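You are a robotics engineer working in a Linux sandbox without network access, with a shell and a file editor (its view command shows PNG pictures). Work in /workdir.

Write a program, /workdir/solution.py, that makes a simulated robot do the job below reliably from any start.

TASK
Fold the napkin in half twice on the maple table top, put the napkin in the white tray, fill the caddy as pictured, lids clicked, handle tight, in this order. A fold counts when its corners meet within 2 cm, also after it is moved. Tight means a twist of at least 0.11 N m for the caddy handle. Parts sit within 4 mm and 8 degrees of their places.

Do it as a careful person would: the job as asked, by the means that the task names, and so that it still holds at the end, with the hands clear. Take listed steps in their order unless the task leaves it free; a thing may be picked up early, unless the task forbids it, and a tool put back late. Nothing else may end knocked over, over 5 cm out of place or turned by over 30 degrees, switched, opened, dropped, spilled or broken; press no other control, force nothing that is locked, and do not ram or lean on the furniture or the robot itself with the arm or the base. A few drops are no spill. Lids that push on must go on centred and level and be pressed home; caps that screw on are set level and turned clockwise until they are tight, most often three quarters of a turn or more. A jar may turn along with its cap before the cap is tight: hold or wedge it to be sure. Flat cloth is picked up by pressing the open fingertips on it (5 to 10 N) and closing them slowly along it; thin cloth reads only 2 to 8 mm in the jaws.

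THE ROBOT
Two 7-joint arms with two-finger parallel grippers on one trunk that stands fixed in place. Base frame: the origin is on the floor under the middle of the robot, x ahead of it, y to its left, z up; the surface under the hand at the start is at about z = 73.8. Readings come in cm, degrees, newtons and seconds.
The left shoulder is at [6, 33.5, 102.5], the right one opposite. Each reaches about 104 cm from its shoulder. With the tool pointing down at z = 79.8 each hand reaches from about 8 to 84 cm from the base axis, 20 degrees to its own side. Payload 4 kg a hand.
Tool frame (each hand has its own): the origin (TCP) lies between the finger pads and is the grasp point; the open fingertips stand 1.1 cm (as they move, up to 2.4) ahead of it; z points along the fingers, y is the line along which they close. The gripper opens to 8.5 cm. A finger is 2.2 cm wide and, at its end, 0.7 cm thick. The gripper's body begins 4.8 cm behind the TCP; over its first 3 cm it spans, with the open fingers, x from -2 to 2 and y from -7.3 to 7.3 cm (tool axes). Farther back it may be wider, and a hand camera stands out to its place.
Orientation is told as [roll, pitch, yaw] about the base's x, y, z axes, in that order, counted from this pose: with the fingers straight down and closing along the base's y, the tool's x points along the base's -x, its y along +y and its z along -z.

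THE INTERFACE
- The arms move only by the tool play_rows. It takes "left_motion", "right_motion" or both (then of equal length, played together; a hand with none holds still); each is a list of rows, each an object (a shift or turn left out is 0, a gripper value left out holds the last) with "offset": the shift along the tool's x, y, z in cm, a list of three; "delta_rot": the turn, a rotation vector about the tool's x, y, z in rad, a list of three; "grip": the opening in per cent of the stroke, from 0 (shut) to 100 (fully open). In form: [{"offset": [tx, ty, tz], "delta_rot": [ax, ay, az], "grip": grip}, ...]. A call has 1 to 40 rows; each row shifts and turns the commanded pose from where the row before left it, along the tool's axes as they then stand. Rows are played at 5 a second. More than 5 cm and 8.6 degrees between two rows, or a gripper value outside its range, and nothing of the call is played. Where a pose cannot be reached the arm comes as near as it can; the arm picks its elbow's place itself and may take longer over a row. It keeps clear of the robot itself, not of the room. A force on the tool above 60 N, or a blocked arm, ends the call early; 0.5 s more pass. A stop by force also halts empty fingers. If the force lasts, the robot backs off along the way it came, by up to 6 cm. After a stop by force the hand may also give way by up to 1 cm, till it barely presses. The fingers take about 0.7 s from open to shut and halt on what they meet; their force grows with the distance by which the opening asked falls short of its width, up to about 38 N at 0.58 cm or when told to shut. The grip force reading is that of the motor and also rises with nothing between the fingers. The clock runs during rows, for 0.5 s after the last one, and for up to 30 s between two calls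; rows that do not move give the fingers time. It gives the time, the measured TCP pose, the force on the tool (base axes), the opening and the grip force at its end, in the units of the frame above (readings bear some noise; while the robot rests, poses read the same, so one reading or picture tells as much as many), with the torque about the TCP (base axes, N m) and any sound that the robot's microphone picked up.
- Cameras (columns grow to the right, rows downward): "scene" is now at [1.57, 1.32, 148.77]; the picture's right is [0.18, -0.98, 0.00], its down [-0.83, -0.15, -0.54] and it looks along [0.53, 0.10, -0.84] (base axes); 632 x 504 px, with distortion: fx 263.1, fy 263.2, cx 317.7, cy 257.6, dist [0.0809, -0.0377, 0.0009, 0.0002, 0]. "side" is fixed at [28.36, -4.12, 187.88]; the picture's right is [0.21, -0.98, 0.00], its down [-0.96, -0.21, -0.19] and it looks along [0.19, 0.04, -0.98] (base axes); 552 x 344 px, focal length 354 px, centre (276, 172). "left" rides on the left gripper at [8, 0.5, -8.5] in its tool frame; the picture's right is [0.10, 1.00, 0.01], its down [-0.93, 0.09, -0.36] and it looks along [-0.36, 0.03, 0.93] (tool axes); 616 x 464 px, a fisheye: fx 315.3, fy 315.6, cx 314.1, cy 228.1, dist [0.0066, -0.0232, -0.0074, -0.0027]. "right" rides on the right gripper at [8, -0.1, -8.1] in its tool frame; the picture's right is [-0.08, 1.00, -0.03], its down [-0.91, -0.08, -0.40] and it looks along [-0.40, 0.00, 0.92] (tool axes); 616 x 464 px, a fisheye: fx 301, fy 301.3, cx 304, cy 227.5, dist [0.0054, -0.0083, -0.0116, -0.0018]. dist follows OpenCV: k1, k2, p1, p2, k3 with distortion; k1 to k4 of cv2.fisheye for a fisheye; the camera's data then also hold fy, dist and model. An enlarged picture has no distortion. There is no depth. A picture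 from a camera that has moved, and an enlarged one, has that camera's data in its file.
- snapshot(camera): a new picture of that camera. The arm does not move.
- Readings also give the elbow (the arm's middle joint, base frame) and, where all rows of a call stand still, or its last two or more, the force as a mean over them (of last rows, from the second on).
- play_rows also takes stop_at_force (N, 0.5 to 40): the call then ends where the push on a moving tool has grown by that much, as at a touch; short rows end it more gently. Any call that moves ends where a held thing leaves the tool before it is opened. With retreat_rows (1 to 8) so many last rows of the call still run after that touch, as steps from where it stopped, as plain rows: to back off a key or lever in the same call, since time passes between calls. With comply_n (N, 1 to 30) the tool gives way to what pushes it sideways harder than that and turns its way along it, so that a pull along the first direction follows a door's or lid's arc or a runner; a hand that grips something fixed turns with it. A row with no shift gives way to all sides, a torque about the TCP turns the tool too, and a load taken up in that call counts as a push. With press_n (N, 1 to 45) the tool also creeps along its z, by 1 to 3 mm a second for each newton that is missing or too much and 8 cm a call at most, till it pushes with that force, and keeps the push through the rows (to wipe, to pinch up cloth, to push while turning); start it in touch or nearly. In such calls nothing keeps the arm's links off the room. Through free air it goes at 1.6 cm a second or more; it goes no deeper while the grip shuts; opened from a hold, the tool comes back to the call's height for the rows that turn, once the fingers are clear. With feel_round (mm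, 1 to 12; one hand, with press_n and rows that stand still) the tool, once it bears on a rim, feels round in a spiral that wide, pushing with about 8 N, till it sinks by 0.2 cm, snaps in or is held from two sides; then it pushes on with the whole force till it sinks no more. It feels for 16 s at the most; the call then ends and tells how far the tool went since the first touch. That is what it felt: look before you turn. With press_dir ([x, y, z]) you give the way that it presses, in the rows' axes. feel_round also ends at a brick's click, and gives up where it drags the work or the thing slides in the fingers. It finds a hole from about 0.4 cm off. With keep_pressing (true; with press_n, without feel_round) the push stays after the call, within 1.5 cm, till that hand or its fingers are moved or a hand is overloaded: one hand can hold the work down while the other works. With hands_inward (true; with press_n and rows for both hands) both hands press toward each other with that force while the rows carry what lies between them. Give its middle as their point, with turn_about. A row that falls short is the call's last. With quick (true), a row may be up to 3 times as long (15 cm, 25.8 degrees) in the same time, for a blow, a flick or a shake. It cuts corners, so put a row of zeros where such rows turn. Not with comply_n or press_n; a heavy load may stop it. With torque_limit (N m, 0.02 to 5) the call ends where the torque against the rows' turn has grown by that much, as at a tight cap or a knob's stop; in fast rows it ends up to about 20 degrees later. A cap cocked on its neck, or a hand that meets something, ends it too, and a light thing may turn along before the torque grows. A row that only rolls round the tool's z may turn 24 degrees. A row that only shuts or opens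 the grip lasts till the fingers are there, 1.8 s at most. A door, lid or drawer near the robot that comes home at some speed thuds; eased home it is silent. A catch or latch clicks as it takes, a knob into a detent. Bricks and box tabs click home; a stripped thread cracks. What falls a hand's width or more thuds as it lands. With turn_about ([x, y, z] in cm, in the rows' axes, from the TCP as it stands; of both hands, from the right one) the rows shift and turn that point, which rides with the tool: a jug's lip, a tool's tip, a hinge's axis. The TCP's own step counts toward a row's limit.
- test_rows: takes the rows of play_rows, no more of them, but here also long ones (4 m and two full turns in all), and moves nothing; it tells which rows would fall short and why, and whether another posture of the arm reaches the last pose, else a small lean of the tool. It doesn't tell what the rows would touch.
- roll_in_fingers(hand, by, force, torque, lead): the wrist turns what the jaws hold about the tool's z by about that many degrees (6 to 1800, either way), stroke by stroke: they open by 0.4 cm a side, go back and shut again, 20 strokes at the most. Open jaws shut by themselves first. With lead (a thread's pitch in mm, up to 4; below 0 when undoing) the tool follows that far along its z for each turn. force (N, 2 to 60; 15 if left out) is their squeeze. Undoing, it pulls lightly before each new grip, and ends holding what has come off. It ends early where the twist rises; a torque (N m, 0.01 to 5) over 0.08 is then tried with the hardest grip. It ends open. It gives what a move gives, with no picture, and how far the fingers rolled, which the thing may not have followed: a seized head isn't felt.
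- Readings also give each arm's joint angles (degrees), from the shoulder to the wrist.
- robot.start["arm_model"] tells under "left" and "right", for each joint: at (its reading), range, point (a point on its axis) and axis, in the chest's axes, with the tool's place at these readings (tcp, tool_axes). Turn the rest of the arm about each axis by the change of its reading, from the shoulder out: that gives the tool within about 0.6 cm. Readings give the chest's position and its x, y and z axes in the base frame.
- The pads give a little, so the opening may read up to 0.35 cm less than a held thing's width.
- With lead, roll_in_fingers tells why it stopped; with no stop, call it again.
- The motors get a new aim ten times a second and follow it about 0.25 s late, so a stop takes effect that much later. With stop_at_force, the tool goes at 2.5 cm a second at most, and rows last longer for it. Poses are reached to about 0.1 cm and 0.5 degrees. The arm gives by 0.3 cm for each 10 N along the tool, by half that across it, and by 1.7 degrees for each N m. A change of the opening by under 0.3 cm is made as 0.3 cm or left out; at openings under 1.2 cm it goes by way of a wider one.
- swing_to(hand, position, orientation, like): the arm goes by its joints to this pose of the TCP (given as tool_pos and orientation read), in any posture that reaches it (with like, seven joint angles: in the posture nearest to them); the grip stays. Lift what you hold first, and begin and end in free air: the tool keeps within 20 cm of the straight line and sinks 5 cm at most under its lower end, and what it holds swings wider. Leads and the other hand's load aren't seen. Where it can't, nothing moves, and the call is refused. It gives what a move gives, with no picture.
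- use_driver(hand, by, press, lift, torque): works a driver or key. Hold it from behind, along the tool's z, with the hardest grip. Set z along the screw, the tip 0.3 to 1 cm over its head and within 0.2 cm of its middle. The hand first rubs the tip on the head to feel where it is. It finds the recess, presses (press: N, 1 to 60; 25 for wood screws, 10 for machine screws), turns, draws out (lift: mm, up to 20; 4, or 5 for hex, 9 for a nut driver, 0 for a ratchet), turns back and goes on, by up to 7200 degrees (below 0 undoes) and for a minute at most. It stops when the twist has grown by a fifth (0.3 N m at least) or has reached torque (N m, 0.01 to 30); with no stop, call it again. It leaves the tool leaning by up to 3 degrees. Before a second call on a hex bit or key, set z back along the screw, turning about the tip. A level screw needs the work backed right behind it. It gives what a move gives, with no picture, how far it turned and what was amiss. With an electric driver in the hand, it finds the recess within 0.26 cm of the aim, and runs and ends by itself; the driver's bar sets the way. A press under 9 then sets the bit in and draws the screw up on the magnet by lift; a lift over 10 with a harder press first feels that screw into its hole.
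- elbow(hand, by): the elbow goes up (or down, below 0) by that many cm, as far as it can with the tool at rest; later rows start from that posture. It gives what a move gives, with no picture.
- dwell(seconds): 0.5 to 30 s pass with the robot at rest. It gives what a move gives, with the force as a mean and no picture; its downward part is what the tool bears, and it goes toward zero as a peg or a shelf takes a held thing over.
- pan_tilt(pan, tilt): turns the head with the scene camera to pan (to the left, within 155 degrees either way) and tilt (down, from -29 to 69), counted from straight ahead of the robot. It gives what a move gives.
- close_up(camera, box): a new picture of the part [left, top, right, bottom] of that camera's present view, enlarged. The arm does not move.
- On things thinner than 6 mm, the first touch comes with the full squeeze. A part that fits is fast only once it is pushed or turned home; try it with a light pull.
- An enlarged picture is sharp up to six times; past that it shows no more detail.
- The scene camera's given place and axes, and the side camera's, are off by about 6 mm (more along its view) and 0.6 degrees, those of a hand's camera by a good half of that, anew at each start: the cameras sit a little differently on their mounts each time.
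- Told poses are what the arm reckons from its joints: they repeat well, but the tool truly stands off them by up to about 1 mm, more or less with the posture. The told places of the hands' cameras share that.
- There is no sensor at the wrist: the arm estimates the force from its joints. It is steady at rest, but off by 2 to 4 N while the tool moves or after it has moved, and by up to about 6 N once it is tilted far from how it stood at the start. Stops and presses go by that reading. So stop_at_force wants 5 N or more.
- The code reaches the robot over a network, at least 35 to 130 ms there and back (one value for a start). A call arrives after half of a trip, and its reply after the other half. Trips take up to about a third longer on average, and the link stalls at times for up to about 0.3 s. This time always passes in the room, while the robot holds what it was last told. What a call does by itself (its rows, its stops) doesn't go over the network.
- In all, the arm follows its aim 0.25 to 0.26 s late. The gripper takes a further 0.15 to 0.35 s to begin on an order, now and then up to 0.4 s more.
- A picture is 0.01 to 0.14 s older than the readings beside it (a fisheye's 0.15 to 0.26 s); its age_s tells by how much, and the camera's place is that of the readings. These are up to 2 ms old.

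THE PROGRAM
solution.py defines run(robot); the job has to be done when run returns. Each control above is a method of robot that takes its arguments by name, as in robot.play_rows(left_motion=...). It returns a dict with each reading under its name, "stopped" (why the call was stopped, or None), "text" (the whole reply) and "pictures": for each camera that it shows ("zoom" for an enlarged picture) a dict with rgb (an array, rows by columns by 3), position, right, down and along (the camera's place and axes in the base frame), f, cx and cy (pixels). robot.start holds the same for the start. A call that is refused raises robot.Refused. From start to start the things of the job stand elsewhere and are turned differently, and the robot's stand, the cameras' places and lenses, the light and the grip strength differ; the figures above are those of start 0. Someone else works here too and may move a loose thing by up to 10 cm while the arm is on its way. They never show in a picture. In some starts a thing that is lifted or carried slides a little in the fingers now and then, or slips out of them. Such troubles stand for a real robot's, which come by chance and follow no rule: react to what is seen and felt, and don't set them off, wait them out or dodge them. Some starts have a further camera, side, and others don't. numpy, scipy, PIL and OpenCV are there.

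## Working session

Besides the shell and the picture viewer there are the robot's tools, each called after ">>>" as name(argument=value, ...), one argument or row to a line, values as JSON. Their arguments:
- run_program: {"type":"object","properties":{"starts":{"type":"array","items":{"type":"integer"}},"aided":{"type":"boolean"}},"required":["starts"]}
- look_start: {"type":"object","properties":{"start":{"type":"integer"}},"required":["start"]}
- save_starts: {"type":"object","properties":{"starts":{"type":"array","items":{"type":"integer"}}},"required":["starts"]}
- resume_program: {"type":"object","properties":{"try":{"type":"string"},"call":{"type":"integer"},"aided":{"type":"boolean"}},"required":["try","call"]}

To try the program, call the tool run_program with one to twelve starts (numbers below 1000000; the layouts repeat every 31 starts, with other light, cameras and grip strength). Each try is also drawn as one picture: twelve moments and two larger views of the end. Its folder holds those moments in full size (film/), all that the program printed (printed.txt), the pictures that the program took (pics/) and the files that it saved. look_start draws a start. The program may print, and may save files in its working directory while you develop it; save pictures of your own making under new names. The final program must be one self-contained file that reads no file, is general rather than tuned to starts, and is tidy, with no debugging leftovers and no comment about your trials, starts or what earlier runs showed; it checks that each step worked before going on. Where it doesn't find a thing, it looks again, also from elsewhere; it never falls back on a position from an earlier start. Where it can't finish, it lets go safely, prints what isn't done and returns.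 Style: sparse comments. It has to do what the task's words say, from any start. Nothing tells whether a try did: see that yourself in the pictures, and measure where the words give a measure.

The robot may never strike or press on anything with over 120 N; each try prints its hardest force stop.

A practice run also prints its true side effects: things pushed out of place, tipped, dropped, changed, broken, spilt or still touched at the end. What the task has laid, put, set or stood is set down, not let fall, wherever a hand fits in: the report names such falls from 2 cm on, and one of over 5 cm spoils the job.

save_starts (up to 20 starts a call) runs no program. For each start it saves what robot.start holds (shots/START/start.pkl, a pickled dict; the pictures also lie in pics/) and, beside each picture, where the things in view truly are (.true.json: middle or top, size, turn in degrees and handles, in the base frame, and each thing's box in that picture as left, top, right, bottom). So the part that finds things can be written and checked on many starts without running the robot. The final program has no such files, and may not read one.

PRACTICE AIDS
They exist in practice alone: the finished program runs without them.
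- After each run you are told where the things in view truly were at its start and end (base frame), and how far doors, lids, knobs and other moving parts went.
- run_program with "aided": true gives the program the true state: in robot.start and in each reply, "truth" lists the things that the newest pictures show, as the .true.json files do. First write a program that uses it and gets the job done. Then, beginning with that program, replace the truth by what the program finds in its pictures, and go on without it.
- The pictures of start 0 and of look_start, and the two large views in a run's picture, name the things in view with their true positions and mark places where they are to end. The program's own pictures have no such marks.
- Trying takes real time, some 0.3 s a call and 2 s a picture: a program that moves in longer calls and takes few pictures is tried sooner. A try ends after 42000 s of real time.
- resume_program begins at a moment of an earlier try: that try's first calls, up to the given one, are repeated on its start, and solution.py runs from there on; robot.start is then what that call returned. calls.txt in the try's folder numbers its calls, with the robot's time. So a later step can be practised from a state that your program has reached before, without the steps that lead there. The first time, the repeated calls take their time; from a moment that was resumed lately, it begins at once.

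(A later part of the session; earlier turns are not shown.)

```bash
cd /workdir && cat src/c_sight.py src/d_find.py
```

```text
HUES = {'yellow': 80, 'purple': -60, 'blue': -153, 'pink': -18}


def tint(rgb):
    """Colour without brightness, as a complex number whose angle is the hue."""
    logs = np.log(np.asarray(rgb, np.float32) + 8)
    return logs[..., 0] - logs[..., 1] + 1j * (logs[..., 1] - logs[..., 2])


def hue_gap(shade, colour):
    return np.abs(wrap(np.degrees(np.angle(shade)) - HUES[colour]))


def is_warm(shade):
    return (np.abs(shade) > 0.16) & (np.abs(np.degrees(np.angle(shade)) - 50) < 38)


def white_of(rgb):
    pixels = rgb[::4, ::4].reshape(-1, 3)
    pixels = pixels[(pixels.max(1) < 250) & (pixels.max(1) > 0)]
    pale = pixels.min(1)
    return tint(np.median(pixels[pale >= np.percentile(pale, 92)], axis=0))


def stitch(whole, tiles):
    """One large sharp picture from enlarged parts of the same view."""
    def matrix(view):
        return np.array([[view.focal[0], 0, view.centre[0]], [0, view.focal[1], view.centre[1]], [0, 0, 1]]) @ view.axes

    wide = copy.copy(whole)
    wide.model = wide.dist = None
    wide.focal, wide.centre, wide.size = whole.focal * 4, whole.centre * 4, whole.size * 4
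    wide.rgb = np.zeros((wide.size[1], wide.size[0], 3), np.uint8)
    grid = np.stack(np.meshgrid(*[np.linspace(0.03, 0.97, 40)] * 2), -1)
    for tile in tiles:
        points = tile.eye + 100 * tile.rays(grid * tile.size)
        wanted, given = whole.sample(points).mean(-1), tile.sample(points).mean(-1) + 0.5
        gain = 0.9 * np.median((wanted / given)[given >= np.median(given)])
        cv2.warpPerspective(cv2.convertScaleAbs(tile.rgb, alpha=gain), matrix(wide) @ np.linalg.inv(matrix(tile)),
                            tuple(wide.size.tolist()), dst=wide.rgb, borderMode=cv2.BORDER_TRANSPARENT)
    return wide


class Outline:
    """Edge points of a level figure with their outward normals, both as complex numbers."""

    def __init__(self, points, normals):
        self.points, self.normals = points, normals

    def __add__(self, other):
        return Outline(np.r_[self.points, other.points], np.r_[self.normals, other.normals])

    def placed(self, xy=(0., 0.), yaw=0., grow=0.):
        spin = np.exp(1j * np.radians(yaw))
        return Outline((self.points + grow * self.normals) * spin + complex(*xy[:2]), self.normals * spin)

    @staticmethod
    def circle(radius, count=48):
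        normals = np.exp(2j * np.pi * np.arange(count) / count)
        return Outline(radius * normals, normals)

    @staticmethod
    def square(half, corner, count=24):
        side = half + 1j * np.linspace(corner - half, half - corner, count)
        return Outline(np.outer(1j ** np.arange(4), side).ravel(), np.repeat(1j ** np.arange(4), count))

    @staticmethod
    def turned_body(profile, middle, axis, eye, z, count=72, cell=0.02):
        """The shadow that a body of revolution casts from the eye on the level z, about its middle."""
        across = unit(np.cross(axis, middle - eye + 1e-3))
        rim = Outline.circle(1., 32).points
        rim = np.outer(rim.real, across) + np.outer(rim.imag, np.cross(axis, across))
        rings = np.array([middle + s * axis + r * rim for s, r in profile]) - eye
        rings = eye[:2] + rings[..., :2] * (z - eye[2]) / rings[..., 2:] - middle[:2]
        origin = rings.min((0, 1)) - 0.2
        cells = np.round((rings - origin) / cell).astype(np.int32)
        mask = np.zeros(cells.max((0, 1))[::-1] + 5, np.uint8)
        for pair in zip(cells, cells[1:]):
            cv2.fillConvexPoly(mask, cv2.convexHull(np.vstack(pair)), 1)
        line = cv2.findContours(mask, cv2.RETR_EXTERNAL, cv2.CHAIN_APPROX_NONE)[0][0][:, 0] * cell + origin
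        line = ndimage.gaussian_filter1d(line, 2, axis=0, mode='wrap') @ [1, 1j]
        normals = 1j * (np.roll(line, -2) - np.roll(line, 2))
        keep = np.linspace(0, len(line), count, endpoint=False).astype(int)
        return Outline(line[keep], normals[keep] / np.abs(normals[keep]))


def lifted(points, z):
    return np.stack([points.real, points.imag, np.full(points.shape, z)], -1)


def snap(view, outline, xy, yaw, z, reach=0.4, turns=True):
    """Fit an outline on the level z to the picture's edges: place, yaw and the share of points on an edge."""
    pose = np.array([xy[0], xy[1], yaw, 0.])
    step = np.clip(0.4 * norm(at(xy, z) - view.eye) / view.focal[0], 0.015, 0.1)
    for span in (reach, reach, reach / 2, reach / 3, reach / 3):
        shape = outline.placed(pose[:2], pose[2], pose[3])
        n = int(max(span / step, 4))
        offsets = np.arange(-n - 6, n + 7) * step
        strips = [view.sample(lifted(shape.points[:, None] + shape.normals[:, None] * (offsets + 2j * step * k), z))
                  for k in (-1, 0, 1)]
        slope = np.linalg.norm(ndimage.gaussian_filter1d(np.mean(strips, 0), 1.7, axis=1, order=1), axis=2)
        slope = slope[:, 5:-5]
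        before, here, after = slope[:, :-2], slope[:, 1:-1], slope[:, 2:]
        offsets = offsets[6:-6]
        worth = np.sqrt(here) * ((here >= before) & (here >= after)) * (1 - 0.4 * np.abs(offsets) / offsets[-1])
        pick = np.arange(len(here)), worth.argmax(1)
        bend = np.minimum(before[pick] - 2 * here[pick] + after[pick], -1e-6)
        miss = offsets[pick[1]] + step * np.clip((before[pick] - after[pick]) / (2 * bend), -1, 1)
        clear = np.clip(worth[pick] ** 2 / 1.5 - 0.5, 0, 1)
        lever = np.radians(1) * (np.conj(shape.points - complex(*pose[:2])) * shape.normals).imag * turns
        effect = np.c_[shape.normals.real, shape.normals.imag, lever, np.ones(len(miss))]
        change = np.zeros(4)
        for _ in range(4):
            weight = clear / (1 + ((miss - effect @ change) / max(span / 3, step)) ** 2)
            stiff = np.array([0.01, 0.01, 1e-5, 0.1 * len(miss)])
            change = np.linalg.solve((effect.T * weight) @ effect + np.diag(stiff),
                                     (effect.T * weight) @ miss - stiff * [0, 0, 0, pose[3]])
        pose += change
    return pose[:2], pose[2], float(np.mean(clear / (1 + ((miss - effect @ change) / max(0.05, 1.6 * step)) ** 4)))


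class Photo(Plan):
    """A picture laid out on a level plane."""

    def __init__(self, view, middle, half, z, cell=0.08, floor=0.3):
        super().__init__(middle, half, cell)
        self.rgb = view.sample(self.points(z))
        soft = cv2.GaussianBlur(self.rgb.astype(np.float32), (0, 0), 0.9)
        self.tint = tint(soft) - view.white
        logs = np.log(soft + 25)
        gx, gy = (cv2.Scharr(logs, cv2.CV_32F, *order) / (32 * cell) for order in ((1, 0), (0, 1)))
        power = (gx * gx + gy * gy).sum(2)
        self.busy = power / (power + floor ** 2)
        self.edges = ((gx + 1j * gy) ** 2).sum(2) / (power + floor ** 2)

    def match(self, outline):
        """How well the outline, centred on each cell, runs along edges: 1 at best."""
        return sum(self.gather(part(self.edges), outline.points, part(outline.normals ** 2))
                   for part in (np.real, np.imag))

    def gather(self, raster, offsets, weights=1.):
        """The raster's weighted mean at these offsets from each cell."""
        cells = np.round(np.ravel(offsets) / self.cell)
        n = int(max(np.abs(cells.real).max(), np.abs(cells.imag).max()))
        kernel = np.zeros((2 * n + 1, 2 * n + 1), np.float32)
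        np.add.at(kernel, (cells.imag.astype(int) + n, cells.real.astype(int) + n), weights / len(cells))
        return cv2.filter2D(raster.astype(np.float32), -1, kernel, borderType=cv2.BORDER_CONSTANT)

    def mean(self, raster, radius):
        kernel = self.disc(radius).astype(np.float32)
        return cv2.filter2D(raster.astype(np.float32), -1, kernel / kernel.sum())

    def peaks(self, score, least, count, apart=2.):
        score, found = score.astype(np.float32), []
        while len(found) < count:
            _, best, _, cell = cv2.minMaxLoc(score)
            if best < least:
                break
            found.append((self.to_xy(cell), cell[::-1], best))
            cv2.circle(score, cell, int(apart / self.cell), -9, -1)
        return found


LID_RADIUS, LID_HEIGHT = 1.95, 1.4
SHAKER_RADIUS, SHAKER_HEIGHT = 1.8, 6.
CADDY_HALF, CADDY_HEIGHT = 6.5, 2.4
TRAY_HALF, TRAY_HEIGHT = 10.75, 2.
HANDLE_RADIUS, HANDLE_LENGTH = 1.4, 9.2
WELLS = {'yellow': (3.4, 3.4), 'purple': (3.4, -3.4), 'blue': (-3.4, -3.4), 'pink': (-3.4, 3.4)}
LID_PROFILE = [(0., 1.95), (1.25, 1.95), (1.4, 1.8)]
HANDLE_PROFILE = [(-4.6, 0.95), (-4.15, 1.4), (-2.5, 1.4), (-2., 0.72), (2.3, 0.72), (3.1, 1.3), (4.6, 1.4)]
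DOT = Outline.circle(0.27, 10)
DOTS = sum((DOT.placed(0.88 * way(60 * i)) for i in range(6)), DOT)
RING = Outline.circle(2.5) + Outline.circle(1.92, 24)
CADDY = sum((RING.placed(well) for well in WELLS.values()), Outline.square(CADDY_HALF, 0.6))
TRAY = Outline.square(TRAY_HALF, 2.)

Sighting = collections.namedtuple('Sighting', 'xy yaw score shade')


def shade_of(view, outline, z):
    shades = tint(view.sample(lifted(outline.points, z))) - view.white
    return np.median(shades.real) + 1j * np.median(shades.imag)


def find_shakers(view, middle, half, top, allowed):
    """Shakers are known by the seven holes in their white tops."""
    photo = Photo(view, middle, half, top)
    turned = np.array([photo.match(DOTS.placed(yaw=yaw)) for yaw in range(0, 60, 10)])
    score = (0.7 * turned.max(0) + 0.3 * photo.match(Outline.circle(1.55))) * allowed(view, photo.xy, top)
    found = []
    for xy, cell, quality in photo.peaks(score, 0.35, 6):
        xy, yaw, share = snap(view, DOTS, xy, 10 * turned.argmax(0)[cell], top, 0.15)
        shade = (shade_of(view, DOTS.placed(xy, yaw, -0.17), top)
                 - shade_of(view, Outline.circle(1.36).placed(xy), top))
        if share > 0.5 and abs(shade) > 0.05:
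            found.append(Sighting(xy, yaw, quality, shade))
    return found


def lid_outline(view, xy, top):
    return Outline.turned_body(LID_PROFILE, at(xy, top - LID_HEIGHT), UP, view.eye, top)


def find_lids(view, middle, half, top, allowed):
    """Lids are smooth discs of a strong colour."""
    photo = Photo(view, middle, half, top)
    shade = photo.tint
    cool = (np.abs(shade) > 0.12) & (np.abs(wrap(np.degrees(np.angle(shade)) + 85)) < 100)
    yellow = (shade.imag > max(0.42, view.wood.imag + 0.12)) & (hue_gap(shade, 'yellow') < 25)
    plain = photo.mean((cool | yellow) * np.clip(1.6 - 2 * photo.busy, 0, 1), 1.5)
    rim = np.maximum(photo.match(Outline.circle(1.85)), photo.match(Outline.circle(1.95)))
    found = []
    for xy, _, quality in photo.peaks(plain * rim * allowed(view, photo.xy, top), 0.2, 8):
        xy, _, share = snap(view, lid_outline(view, xy, top), xy, 0, top, 0.4, turns=False)
        if share > 0.4:
            found.append(Sighting(xy, 0., (quality + share) / 2, shade_of(view, Outline.circle(1.).placed(xy), top)))
    return found


def by_colour(sightings):
    """Give each colour the sighting that suits it best."""
    if not sightings:
        return {}
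    gaps = np.array([[hue_gap(s.shade, colour) for colour in HUES] for s in sightings])
    worth = (np.array([s.score for s in sightings])[:, None] + 0.5 - gaps / 80) * (gaps < 35)
    rows, columns = optimize.linear_sum_assignment(-worth)
    return {list(HUES)[c]: sightings[r] for r, c in zip(rows, columns) if worth[r, c] > 0}


def find_caddy(view, middle, half, top, allowed):
    """The caddy's place, with its yaw from the colours of its rings."""
    photo = Photo(view, middle, half, top, 0.12)
    turned = np.array([photo.match(CADDY.placed(yaw=yaw)) for yaw in range(0, 90, 3)])
    best = None
    for xy, cell, _ in photo.peaks(turned.max(0) * allowed(view, photo.xy, top), 0.15, 3):
        xy, yaw, share = snap(view, CADDY, xy, 3 * turned.argmax(0)[cell], top, 0.25)

        def agreement(yaw):
            rings = [tint(view.sample(lifted(Outline.circle(2.25).placed(xy + spun(well, yaw)).points, top)))
                     for well in WELLS.values()]
            return sum(np.mean((hue_gap(ring - view.white, colour) < 40) & (np.abs(ring - view.white) > 0.08))
                       for ring, colour in zip(rings, WELLS)) / 4

        yaw = max((yaw + 90 * k for k in range(4)), key=agreement)
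        if share > 0.25 and agreement(yaw) > 0.35 and (best is None or share > best.score):
            best = Sighting(xy, wrap(yaw), share, 0j)
    return best


def handle_outline(view, xy, yaw, z, cell=0.02):
    return Outline.turned_body(HANDLE_PROFILE, at(xy, z), at(way(yaw), 0), view.eye, z, 110, cell)


def match_handle(view, photo, centre, yaws, z, likely, count):
    turned = np.array([photo.match(handle_outline(view, centre, yaw, z, 0.05)) for yaw in yaws])
    return [Sighting(xy, yaws[turned.argmax(0)[cell]], quality, 0j)
            for xy, cell, quality in photo.peaks(turned.max(0) * likely, 0., count)]


def fit_handle(view, xy, yaw, z):
    photo = Photo(view, xy, 9, z, floor=0.2)
    near = np.linalg.norm(photo.xy - xy, axis=2) < 1.5
    xy, yaw, quality, _ = match_handle(view, photo, xy, yaw + np.arange(-8, 9, 2), z, near, 1)[0]
    xy, more, share = snap(view, handle_outline(view, xy, yaw, z), xy, 0, z, 0.25)
    return Sighting(xy, wrap(yaw + more), (quality + share) / 2, 0j)


def find_handle(view, middle, half, z, allowed):
    """The lying handle; its yaw points from the knob to the foot."""
    blocks = int(np.ceil(half / 11))
    steps = (np.arange(blocks) * 2 + 1 - blocks) * half / blocks
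    guesses = []
    for centre in np.array(list(itertools.product(steps, steps))) + middle:
        photo = Photo(view, centre, half / blocks + 6, z, 0.12, floor=0.2)
        likely = allowed(view, photo.xy, z) & (photo.mean(is_warm(photo.tint), 0.6) > 0.8)
        likely &= np.abs(photo.xy - centre).max(2) <= half / blocks
        if likely.any():
            guesses += match_handle(view, photo, centre, np.arange(0, 180, 6), z, likely, 3)
    guesses = sorted(guesses, key=lambda guess: -guess.score)[:5]
    fits = [fit_handle(view, guess.xy, guess.yaw + flip, z) for guess in guesses for flip in (0, 180)]
    return max((fit for fit in fits if fit.score > 0.4), key=lambda fit: fit.score, default=None)


def find_upright_handle(view, middle, radius, top):
    z = top - HANDLE_LENGTH / 2

    def outline(xy):
        return Outline.turned_body(HANDLE_PROFILE, at(xy, z), -UP, view.eye, z, 110)

    photo = Photo(view, middle, radius + 9, z, floor=0.2)
    wooden = photo.mean(is_warm(photo.tint), 0.6) > 0.8
    for xy, _, quality in photo.peaks(photo.match(outline(middle)) * wooden * within(middle, radius)(view, photo.xy, z), 0.2, 1):
        for reach in (0.4, 0.2):
            xy, _, share = snap(view, outline(xy), xy, 0, z, reach, turns=False)
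        if quality + share > 0.7:
            return Sighting(xy, 0., (quality + share) / 2, 0j)
    return None


def has_hole(view, point):
    photo = Photo(view, point, 2, point[2], 0.05)
    light = photo.rgb.mean(2)
    around = np.min([photo.gather(light, 0.7 * np.exp(1j * np.radians(a + np.arange(0, 60, 10)))) for a in range(0, 360, 60)], 0)
    darkness = (photo.mean(light, 0.15) / (around + 1))[np.linalg.norm(photo.xy - point[:2], axis=2) < 0.5].min()
    log('hole', darkness)  # DEV
    return darkness < 0.8


def find_tray(view, middle, half, top, allowed):
    photo = Photo(view, middle, half, top, 0.25)
    pale = photo.mean((np.abs(photo.tint) < 0.12) & (photo.rgb.min(2) > 60), 8.)
    turned = np.array([photo.match(TRAY.placed(yaw=yaw)) for yaw in range(0, 90, 2)])
    for xy, cell, _ in photo.peaks(turned.max(0) * (0.3 + 0.7 * pale) * allowed(view, photo.xy, top), 0.15, 1):
        xy, yaw, share = snap(view, TRAY, xy, 2 * turned.argmax(0)[cell], top, 0.4)
        return Sighting(xy, yaw, share, 0j)
    return None


TABLE_DEPTH, TABLE_THICKNESS = 67., 2.5
BOARD_HALF, BOARD_HEIGHT, BOARD_SLOPE, BOARD_FOOT = 21., 26.5, 0.5, 19.5


class Table:
    """The table top with the leaflets on it. Its own axes run inward from the front edge and left from the end."""

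    def __init__(self, view, z):
        self.z = z
        photo = Photo(view, view.on_plane(view.centre, z), 90, z, 0.4)
        warm = (photo.rgb.max(2) > 70) & is_warm(photo.tint)
        self.wood = np.median(photo.tint[warm].real) + 1j * np.median(photo.tint[warm].imag)
        wooden = (self.woodiness(photo.tint) > 0.55) & (photo.rgb.max(2) > 0.45 * np.median(photo.rgb[warm].max(1)))
        labels, count = ndimage.label(cv2.morphologyEx(wooden.astype(np.uint8), cv2.MORPH_OPEN, photo.disc(1.2)))
        top = labels == 1 + np.argmax(ndimage.sum(wooden, labels, np.arange(count) + 1))
        self._find_edges(view, photo.xy[top & ~ndimage.binary_erosion(top)])
        self._find_boards(photo, wooden)

    def woodiness(self, shade):
        return (shade * np.conj(self.wood)).real / abs(self.wood) ** 2

    def _find_edges(self, view, border):
        def support(yaw):
            depths = border @ way(yaw)
            counts, bins = np.histogram(depths, np.arange(5, np.median(depths), 0.8))
            return counts.max(), yaw, bins[counts.argmax()] + 0.4

        _, yaw, depth = max(support(yaw) for yaw in heading(view.axes[2]) + np.arange(-35, 35, 0.25))
        line = border[np.abs(border @ way(yaw) - depth) < 0.8]
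        self.yaw = yaw - np.degrees(np.polyfit(line @ way(yaw + 90), line @ way(yaw), 1)[0])
        self.inward, self.leftward = way(self.yaw), way(self.yaw + 90)
        underside = view.on_plane(view.project(at(line.mean(0), self.z)), self.z - TABLE_THICKNESS)
        depths, sides = (border - underside) @ self.inward, border @ self.leftward
        ends = [sides[np.abs(depths - d) < 1].min() for d in range(4, 40, 2) if np.any(np.abs(depths - d) < 1)]
        self.corner = (underside @ self.inward) * self.inward + np.median(ends) * self.leftward

    def _find_boards(self, photo, wooden):
        paper = (np.abs(photo.tint) < 0.15) & (photo.rgb.min(2) > 50)
        along = 1j * np.arange(-BOARD_HALF, BOARD_HALF, 0.4)
        ends = np.r_[along[:8], along[-8:]]
        yaws = self.yaw + np.arange(-40, 41, 2)
        scores = []
        for spin in np.exp(1j * np.radians(yaws)):
            behind = photo.gather(paper, np.add.outer(np.r_[along, ends, ends], [0.4, 1.2, 2.]) * spin)
            before = photo.gather(wooden, np.add.outer(along, [-0.6, -1.4]) * spin)
            beside = photo.gather(wooden, (ends * 1.17 + 1) * spin)
            scores.append(behind * (0.7 * before + 0.3 * beside))
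        depth = self.local(photo.xy)[..., 0]
        score = np.max(scores, 0) * (depth > 25) * (depth < TABLE_DEPTH - 8)
        self.boards = [(xy, yaws[np.argmax(scores, 0)[cell]]) for xy, cell, _ in photo.peaks(score, 0.55, 2, 35)]

    def local(self, xy):
        return (np.asarray(xy)[..., :2] - self.corner) @ np.array([self.inward, self.leftward]).T

    def spot(self, depth, side):
        return self.corner + depth * self.inward + side * self.leftward

    def in_view(self, view, xy, z):
        """Which places lie over the table and are not hidden by a leaflet."""
        depth, side = np.moveaxis(self.local(xy), -1, 0)
        seen = (depth > -1) & (depth < TABLE_DEPTH) & (side > -1.5)
        for foot, yaw in self.boards:
            normal = at(way(yaw), -BOARD_SLOPE)
            behind = (xy - foot) @ normal[:2] + (z - self.z) * normal[2]
            share = behind / (behind - (view.eye - at(foot, self.z)) @ normal + 1e-9)
            across = (xy + (view.eye[:2] - xy) * share[..., None] - foot) @ way(yaw + 90)
            height = z + (view.eye[2] - z) * share - self.z
            seen &= ~((share > 0) & (share < 1) & (np.abs(across) < BOARD_HALF) & (height < BOARD_HEIGHT))
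        return seen
```

```bash
cd /workdir && cat src/e_site.py
```

```text
ROUGH_TABLE_HEIGHT = 74.
HANDLE, UPRIGHT = ('handle', 'wooden'), ('knob', 'wooden')
RADII = {'handle': HANDLE_RADIUS, 'knob': HANDLE_RADIUS, 'shaker': SHAKER_RADIUS, 'lid': LID_RADIUS}
HEIGHTS = {'handle': 2 * HANDLE_RADIUS, 'knob': HANDLE_LENGTH, 'shaker': SHAKER_HEIGHT, 'lid': LID_HEIGHT}
FINDERS = {'shaker': find_shakers, 'lid': find_lids}

Stance = collections.namedtuple('Stance', 'cost pos axes')


def hand_balls(gap):
    """The hand as balls in the tool frame: x, y, z and radius."""
    reach, pad = tip_reach(gap), gap / 2
    finger = [(x, pad + 0.4 + 0.1 * z, reach - z, 0.45) for x in (-0.7, 0.7) for z in (0.45, 1.3, 2.2)]
    finger += [(0, pad + 0.8, reach - 3.4, 1.1), (0, pad + 1.5, reach - 5.2, 1.6), (0, 3.2 + pad / 2, -6.3, 2.)]
    half = np.array(finger + [(0, 1.6, -6.6, 2.)])
    body = [(0, 0, -12, 4.3), (0, 0, -18, 4.8), (0, 0, -24, 4.8), (0, 0, -30, 5.5), (-4.8, 0, -12.5, 2.2)]
    camera = [(8.6, 0, -9.7, 2.2), (6, 0, -12, 1.5), (5.5, 0, -18, 4.2)]
    return np.vstack([half, half * [1, -1, 1, 1], body, camera])


def part_posts(kind, xy, yaw):
    steps = (-3.4, 0, 3.4) if kind == 'handle' else (0,)
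    return [(*(xy + s * way(yaw)), RADII[kind] + 0.3 * bool(s), HEIGHTS[kind]) for s in steps]


def tilted(yaws, tilts):
    """All these yaws with all these leans about the line along which the fingers close."""
    yaws, tilts = (np.ravel(v).astype(float) for v in np.meshgrid(yaws, tilts))
    return yaws, (way(yaws) * tilts).T


class Site:
    """What stands where on the table, and how the hands get about between it."""

    def __init__(self, bot):
        self.bot = bot
        self.ahead = bot.state['head pan, tilt'][0]
        self.table = self.caddy = self.tray = self.heap = self.scene = self.arm = self.stood_at = None
        self.parts = {}
        self.fitted = {}

    def level(self, height):
        return self.table.z + height

    def well(self, colour):
        return self.caddy.xy + spun(WELLS[colour], self.caddy.yaw)

    def posts(self, skip=()):
        """Everything on the table as upright cylinders: x, y, radius and height."""
        posts = [post for name, part in self.parts.items() if name not in skip
                 for post in part_posts(name[0], part.xy, part.yaw)]
        posts += [(*(self.caddy.xy if name == HANDLE else self.well(name[1])), RADII[name[0]], top)
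                  for name, top in self.fitted.items() if name not in skip]
        if 'caddy' not in skip:
            posts += [(*(self.caddy.xy + spun(offset, self.caddy.yaw)), 1.7, CADDY_HEIGHT)
                      for offset in itertools.product(np.linspace(-5.1, 5.1, 5), repeat=2)]
        if 'tray' not in skip:
            rim = Outline.square(TRAY_HALF - 0.6, 0.3, 14).placed(self.tray.xy, self.tray.yaw)
            posts += [(p.real, p.imag, 0.8, TRAY_HEIGHT) for p in rim.points]
        if 'napkin' not in skip and self.heap is not None:
            posts += self.heap
        return np.array(posts)

    def room(self, centres, radii, skip=()):
        """The distance from each ball to the nearest thing on the table."""
        heights = centres[..., 2] - self.table.z
        room = np.full(heights.shape, 30.)
        posts = self.posts(skip)
        flat = centres.reshape(-1, 3)[:, :2]
        posts = posts[np.all((posts[:, :2] > flat.min(0) - 10) & (posts[:, :2] < flat.max(0) + 10), axis=1)]
        for x, y, radius, top in posts:
            aside, above = np.hypot(centres[..., 0] - x, centres[..., 1] - y) - radius, heights - top
            room = np.minimum(room, np.hypot(np.maximum(aside, 0), np.maximum(above, 0))
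                              + np.minimum(np.maximum(aside, above), 0))
        for foot, yaw in self.table.boards:
            behind, across = ((centres[..., :2] - foot) @ way(yaw + a) for a in (0, 90))
            beyond = np.array([(BOARD_SLOPE * heights - behind - 0.5) * 0.89, behind - BOARD_FOOT,
                               np.abs(across) - BOARD_HALF - 0.5, heights - BOARD_HEIGHT])
            room = np.minimum(room, np.linalg.norm(np.maximum(beyond, 0), axis=0) + np.minimum(beyond.max(0), 0))
        return room - radii

    def clearance(self, pos, axes, gap, skip=(), load=()):
        """The room that the hand and its load have at each of many poses."""
        balls = np.vstack([hand_balls(gap), *load])
        centres = pos[:, None] + np.einsum('nij,mj->nmi', axes, balls[:, :3])
        over_table = np.where(balls[:, 2] < -4, centres[..., 2] - balls[:, 3] - self.table.z, 30)
        return np.minimum(self.room(centres, balls[:, 3], skip), over_table).min(1)

    def stances(self, arm, point, depth, yaws, leans, gap, skip=()):
        """Poses that have the point this deep along the fingers, each with a cost for strain and lack of room."""
        axes = tool(yaws, leans)
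        pos = point - axes[..., 2] * depth
        room = self.clearance(pos, axes, gap, skip)
        cost = (arm.strain(pos, axes, yaws) + 0.6 * np.linalg.norm(leans, axis=1)
                + 80 * np.maximum(0, 0.5 - room) + 5 * np.maximum(0, 2 - room))
        return [Stance(*stance) for stance in zip(cost, pos, axes)]

    def stance(self, *arguments, **options):
        return min(self.stances(*arguments, **options), key=lambda stance: stance.cost)

    def route(self, arm, pos, R, gap=None, skip=(), load=()):
        """Poses that lead up, across and down to a pose, no higher than the things between demand."""
        widest = max(arm.gap, gap or 0)
        for z in min(arm.pos[2], pos[2]) + np.arange(0, 42, 1.5):
            first = arm.within_reach(at(arm.pos, max(z, arm.pos[2])), arm.axes)
            last = arm.within_reach(at(pos, max(z, pos[2])), R)
            across = arm.path(last, R, start=(first, arm.axes), speed=1.5)
            room = self.clearance(*map(np.array, zip(*across)), widest, skip, load)
            if room.min() > 1:
                break
        poses = arm.path(first) if norm(first - arm.pos) > 0.1 else []
        poses += poses[-1:] + arm.path(last, R, start=(first, arm.axes), speed=3.5 if len(load) else 4.5)
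        return poses + (poses[-1:] + arm.path(pos, R, start=poses[-1]) if norm(last - pos) > 0.1 else [])

    def travel(self, arm, pos, R, gap=None, skip=(), load=()):
        for _ in range(2):
            poses = self.route(arm, pos, R, gap, skip, load)
            stopped = arm.play(arm.rows(poses + poses[-1:] * 2, gap))
            if stopped and len(load):
                raise Trouble(stopped)
            if norm(arm.pos - pos) < 0.6 and angle_between(arm.axes, R) < 2.5:
                return
            self.unwind(arm, pos, R)
        raise Trouble(f'the {arm.name} hand does not reach its place')

    def unwind(self, arm, pos, R):
        """Take up a fresh posture high above a pose."""
        arm.move(arm.within_reach(at(arm.pos, max(arm.pos[2], self.level(30))), arm.axes))
        try:
            arm.swing(arm.within_reach(at(pos, max(pos[2], self.level(34))), R), R)
        except self.bot.robot.Refused:
            pass

    def parking(self, arm):
        bearing = arm.side * 38 + self.ahead * (1.5 if arm.side * self.ahead > 0 else 0.5)
        return at(arm.shoulder[:2] + 35 * way(bearing), ROUGH_TABLE_HEIGHT + 33), tool(bearing + 180)

    def park(self, *arms):
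        """Take the hands out of the head camera's view."""
        motions = {}
        for arm in arms or self.bot.arms:
            pos, R = self.parking(arm)
            if norm(arm.pos - pos) > 2:
                motions[arm] = arm.rows(self.route(arm, pos, R) if self.tray else arm.path(pos, R))
        if motions:
            self.bot.play(motions)

    def explore(self):
        """Find the table, the caddy and the tray, turning the head where they are not in view."""
        straight = self.ahead
        for pan in (0, -30, 30, -60, 60):
            self.ahead = straight + pan
            self.park()
            self.bot.call('pan_tilt', pan=self.ahead, tilt=53)
            self.scene = view = self.bot.panorama()
            self.bot.whites['scene'] = view.white = white_of(view.rgb)
            self.table = Table(view, ROUGH_TABLE_HEIGHT)
            self.bot.wood = view.wood = self.table.wood
            if self.take_stock():
                self.arm = min(self.bot.arms, key=lambda arm: norm(self.caddy.xy - arm.shoulder[:2]) + 8 * arm.side)
                return
        raise Trouble('the caddy and the tray are not to be seen')

    def survey(self):
        self.park()
        self.scene = self.bot.panorama()
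        self.take_stock()

    def take_stock(self):
        view, table = self.scene, self.table
        caddy = find_caddy(view, table.spot(28, 35), 42, self.level(CADDY_HEIGHT), table.in_view) or self.caddy
        tray = find_tray(view, table.spot(28, 70), 48, self.level(TRAY_HEIGHT), table.in_view) or self.tray
        if not (caddy and tray):
            return False
        self.caddy, self.tray, self.parts = caddy, tray, {}
        self.add_sightings(view, table.spot(28, table.local(caddy.xy)[1] + 10), 42)
        return True

    def add_sightings(self, view, middle, half):
        """Note the parts in a picture that are not yet known."""
        def wanted(*names):
            return not any(name in self.parts or name in self.fitted for name in names)

        for kind, find in FINDERS.items():
            seen = by_colour(find(view, middle, half, self.level(HEIGHTS[kind]), self.unclaimed))
            self.parts.update({(kind, colour): part for colour, part in seen.items() if wanted((kind, colour))})
        if wanted(HANDLE, UPRIGHT):
            seen = {HANDLE: find_handle(view, middle, half, self.level(HANDLE_RADIUS), self.unclaimed)}
            if self.stood_at is not None:
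                seen[UPRIGHT] = find_upright_handle(view, self.stood_at, 12, self.level(HANDLE_LENGTH))
            name = max(seen, key=lambda name: seen[name].score if seen[name] else 0)
            if seen[name]:
                self.parts[name] = seen[name]

    def unclaimed(self, view, xy, z):
        """Which places on a level are in view and do not show a thing that is known already."""
        free = self.table.in_view(view, xy, z)
        claims = [(self.caddy.xy, CADDY_HALF, CADDY_HEIGHT), (self.tray.xy, TRAY_HALF, TRAY_HEIGHT)]
        claims += [(part.xy, 1.7, height) for name, part in self.parts.items() if name != HANDLE
                   for height in np.arange(HEIGHTS[name[0]], 0, -1.4)]
        claims += [(self.well(name[1]), 1.7, height) for name, top in self.fitted.items() if name != HANDLE
                   for height in (top, top - 2)]
        for middle, radius, height in claims:
            seen_at = view.eye[:2] + (middle - view.eye[:2]) * (view.eye[2] - z) / (view.eye[2] - self.level(height))
            free &= np.linalg.norm(xy - seen_at, axis=-1) > radius
        return free & (self.table.local(xy)[..., 1] < self.table.local(self.tray.xy)[1] + 5)

    def feel_table(self):
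        """Find the table's height by touching a bare spot beside the caddy."""
        arm, table = self.arm, self.table
        photo = Photo(self.scene, self.caddy.xy, 30, table.z, 0.25)
        bare = photo.mean(np.abs(photo.tint - table.wood) < 0.16, 4.5)[::6, ::6]
        spots = photo.xy[::6, ::6]
        room = np.minimum(self.room(np.dstack([spots, np.full(bare.shape, table.z)]), 0.), table.local(spots).min(2))
        worth = (60 * bare + 3 * np.minimum(room, 7) - 0.1 * np.linalg.norm(spots - table.spot(16, 36), axis=2)
                 - np.maximum(0, np.abs(np.linalg.norm(spots - arm.shoulder[:2], axis=2) - 50) - 16))
        spot = spots[np.unravel_index(worth.argmax(), worth.shape)]
        _, pos, R = self.stance(arm, at(spot, table.z), tip_reach(0), *tilted(range(0, 360, 15), [0]), 0)
        self.travel(arm, pos + 9 * UP, R, 0)
        arm.move(pos + 4 * UP, R)
        if not arm.move(pos - 4 * UP, R, speed=0.4, stop_at_force=6):
            raise Trouble('the table top was not felt')
        table.z = arm.tip[2]
        arm.shift(5 * UP)

    def landmarks(self, view):
        """Where a picture shows the rings and the round parts."""
        marks = {}
        caddy = find_caddy(view, self.caddy.xy, 12, self.level(CADDY_HEIGHT), within(self.caddy.xy, 3))
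        for colour in WELLS if caddy else ():
            marks['ring', colour] = snap(view, RING, caddy.xy + spun(WELLS[colour], caddy.yaw), 0,
                                         self.level(CADDY_HEIGHT), 0.2, turns=False)
        for name, part in self.parts.items():
            top = self.level(HEIGHTS[name[0]])
            if name != HANDLE and view.sees(at(part.xy, top), 40):
                for seen in FINDERS[name[0]](view, part.xy, 6, top, within(part.xy, 2.5))[:1]:
                    marks[name] = seen[:3]
        return {name: view.project(at(xy, self.level(HEIGHTS.get(name[0], CADDY_HEIGHT))))
                for name, (xy, _, share) in marks.items() if share > 0.7}

    def calibrate(self):
        """Look at the caddy from several sides and find how the cameras truly sit on their mounts."""
        arm, bot = self.arm, self.bot
        crowd = np.mean([self.caddy.xy] + [part.xy for part in self.parts.values()], axis=0)
        shots = [(0, self.scene, self.landmarks(self.scene))]
        for roll, height, share in ((-100, 20, 0.6), (-40, 11, 0.), (20, 22, 1.), (100, 13, 0.2)):
            point = at(self.caddy.xy + share * (crowd - self.caddy.xy), self.level(height))
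            outward = arm.bearing(point)
            yaws, tilts = np.meshgrid(outward + 180 + roll + np.array([-15, 0, 15]), np.arange(0, 31, 5))
            _, pos, R = self.stance(arm, point, 0, yaws.ravel(), np.outer(tilts, way(outward)), STROKE)
            self.travel(arm, pos, R, STROKE)
            view = bot.look(arm.name)
            if len(shots) == 1:
                bot.whites[arm.name] = view.white = self.cast_of(view)
            shots.append((1, view, self.landmarks(view)))
        errors = adjust_mounts(shots, self.caddy, self.parts, self.table.z)
        bot.errors['scene'], bot.errors[arm.name] = errors
        self.scene = self.scene.remounted(errors[0], self.scene.axes)
        self.table = Table(self.scene, self.table.z)
        self.take_stock()

    def cast_of(self, view):
        """A camera's colour cast, from how it shows the bare wood."""
        photo = Photo(self.scene, view.eye, 14, self.table.z, 0.5)
        rgb = view.sample(photo.points(self.table.z))
        shades = tint(rgb[(np.abs(photo.tint - self.table.wood) < 0.1) & (rgb.max(2) < 250) & (rgb.max(2) > 70)])
        return np.median(shades.real) + 1j * np.median(shades.imag) - self.table.wood if len(shades) else 0j


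def within(middle, radius):
    return lambda view, xy, z: np.linalg.norm(xy - middle[:2], axis=-1) < radius


def adjust_mounts(shots, caddy, parts, table):
    """The mounting errors of the head's and the hand's camera that make all pictures agree."""
    names = [name for name in parts if name != HANDLE]

    def misses(guess):
        places = {('ring', colour): at(guess[12:14] + spun(well, guess[14]), table + CADDY_HEIGHT)
                  for colour, well in WELLS.items()}
        places.update({name: at(xy, table + HEIGHTS[name[0]]) for name, xy in zip(names, guess[15:].reshape(-1, 2))})
        result = [guess[:12] / np.repeat([0.7, 0.6, 0.4, 0.35], 3)]
        for camera, view, marks in shots:
            view = view.remounted(guess[6 * camera:6 * camera + 6], view.axes)
            result += [(view.project(places[name]) - pixel) / 0.6 for name, pixel in marks.items()]
        return np.concatenate(result)

    guess = np.concatenate([np.zeros(12), caddy.xy, [caddy.yaw]] + [parts[name].xy for name in names])
    for loss in ('soft_l1', 'cauchy'):
        guess = optimize.least_squares(misses, guess, loss=loss, f_scale=2.5).x
    log('calib', guess[:12], 'rms', np.sqrt(np.mean(misses(guess)[12:] ** 2)) * 0.6, [len(s[2]) for s in shots])  # DEV
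    return guess[:6], guess[6:12]
```

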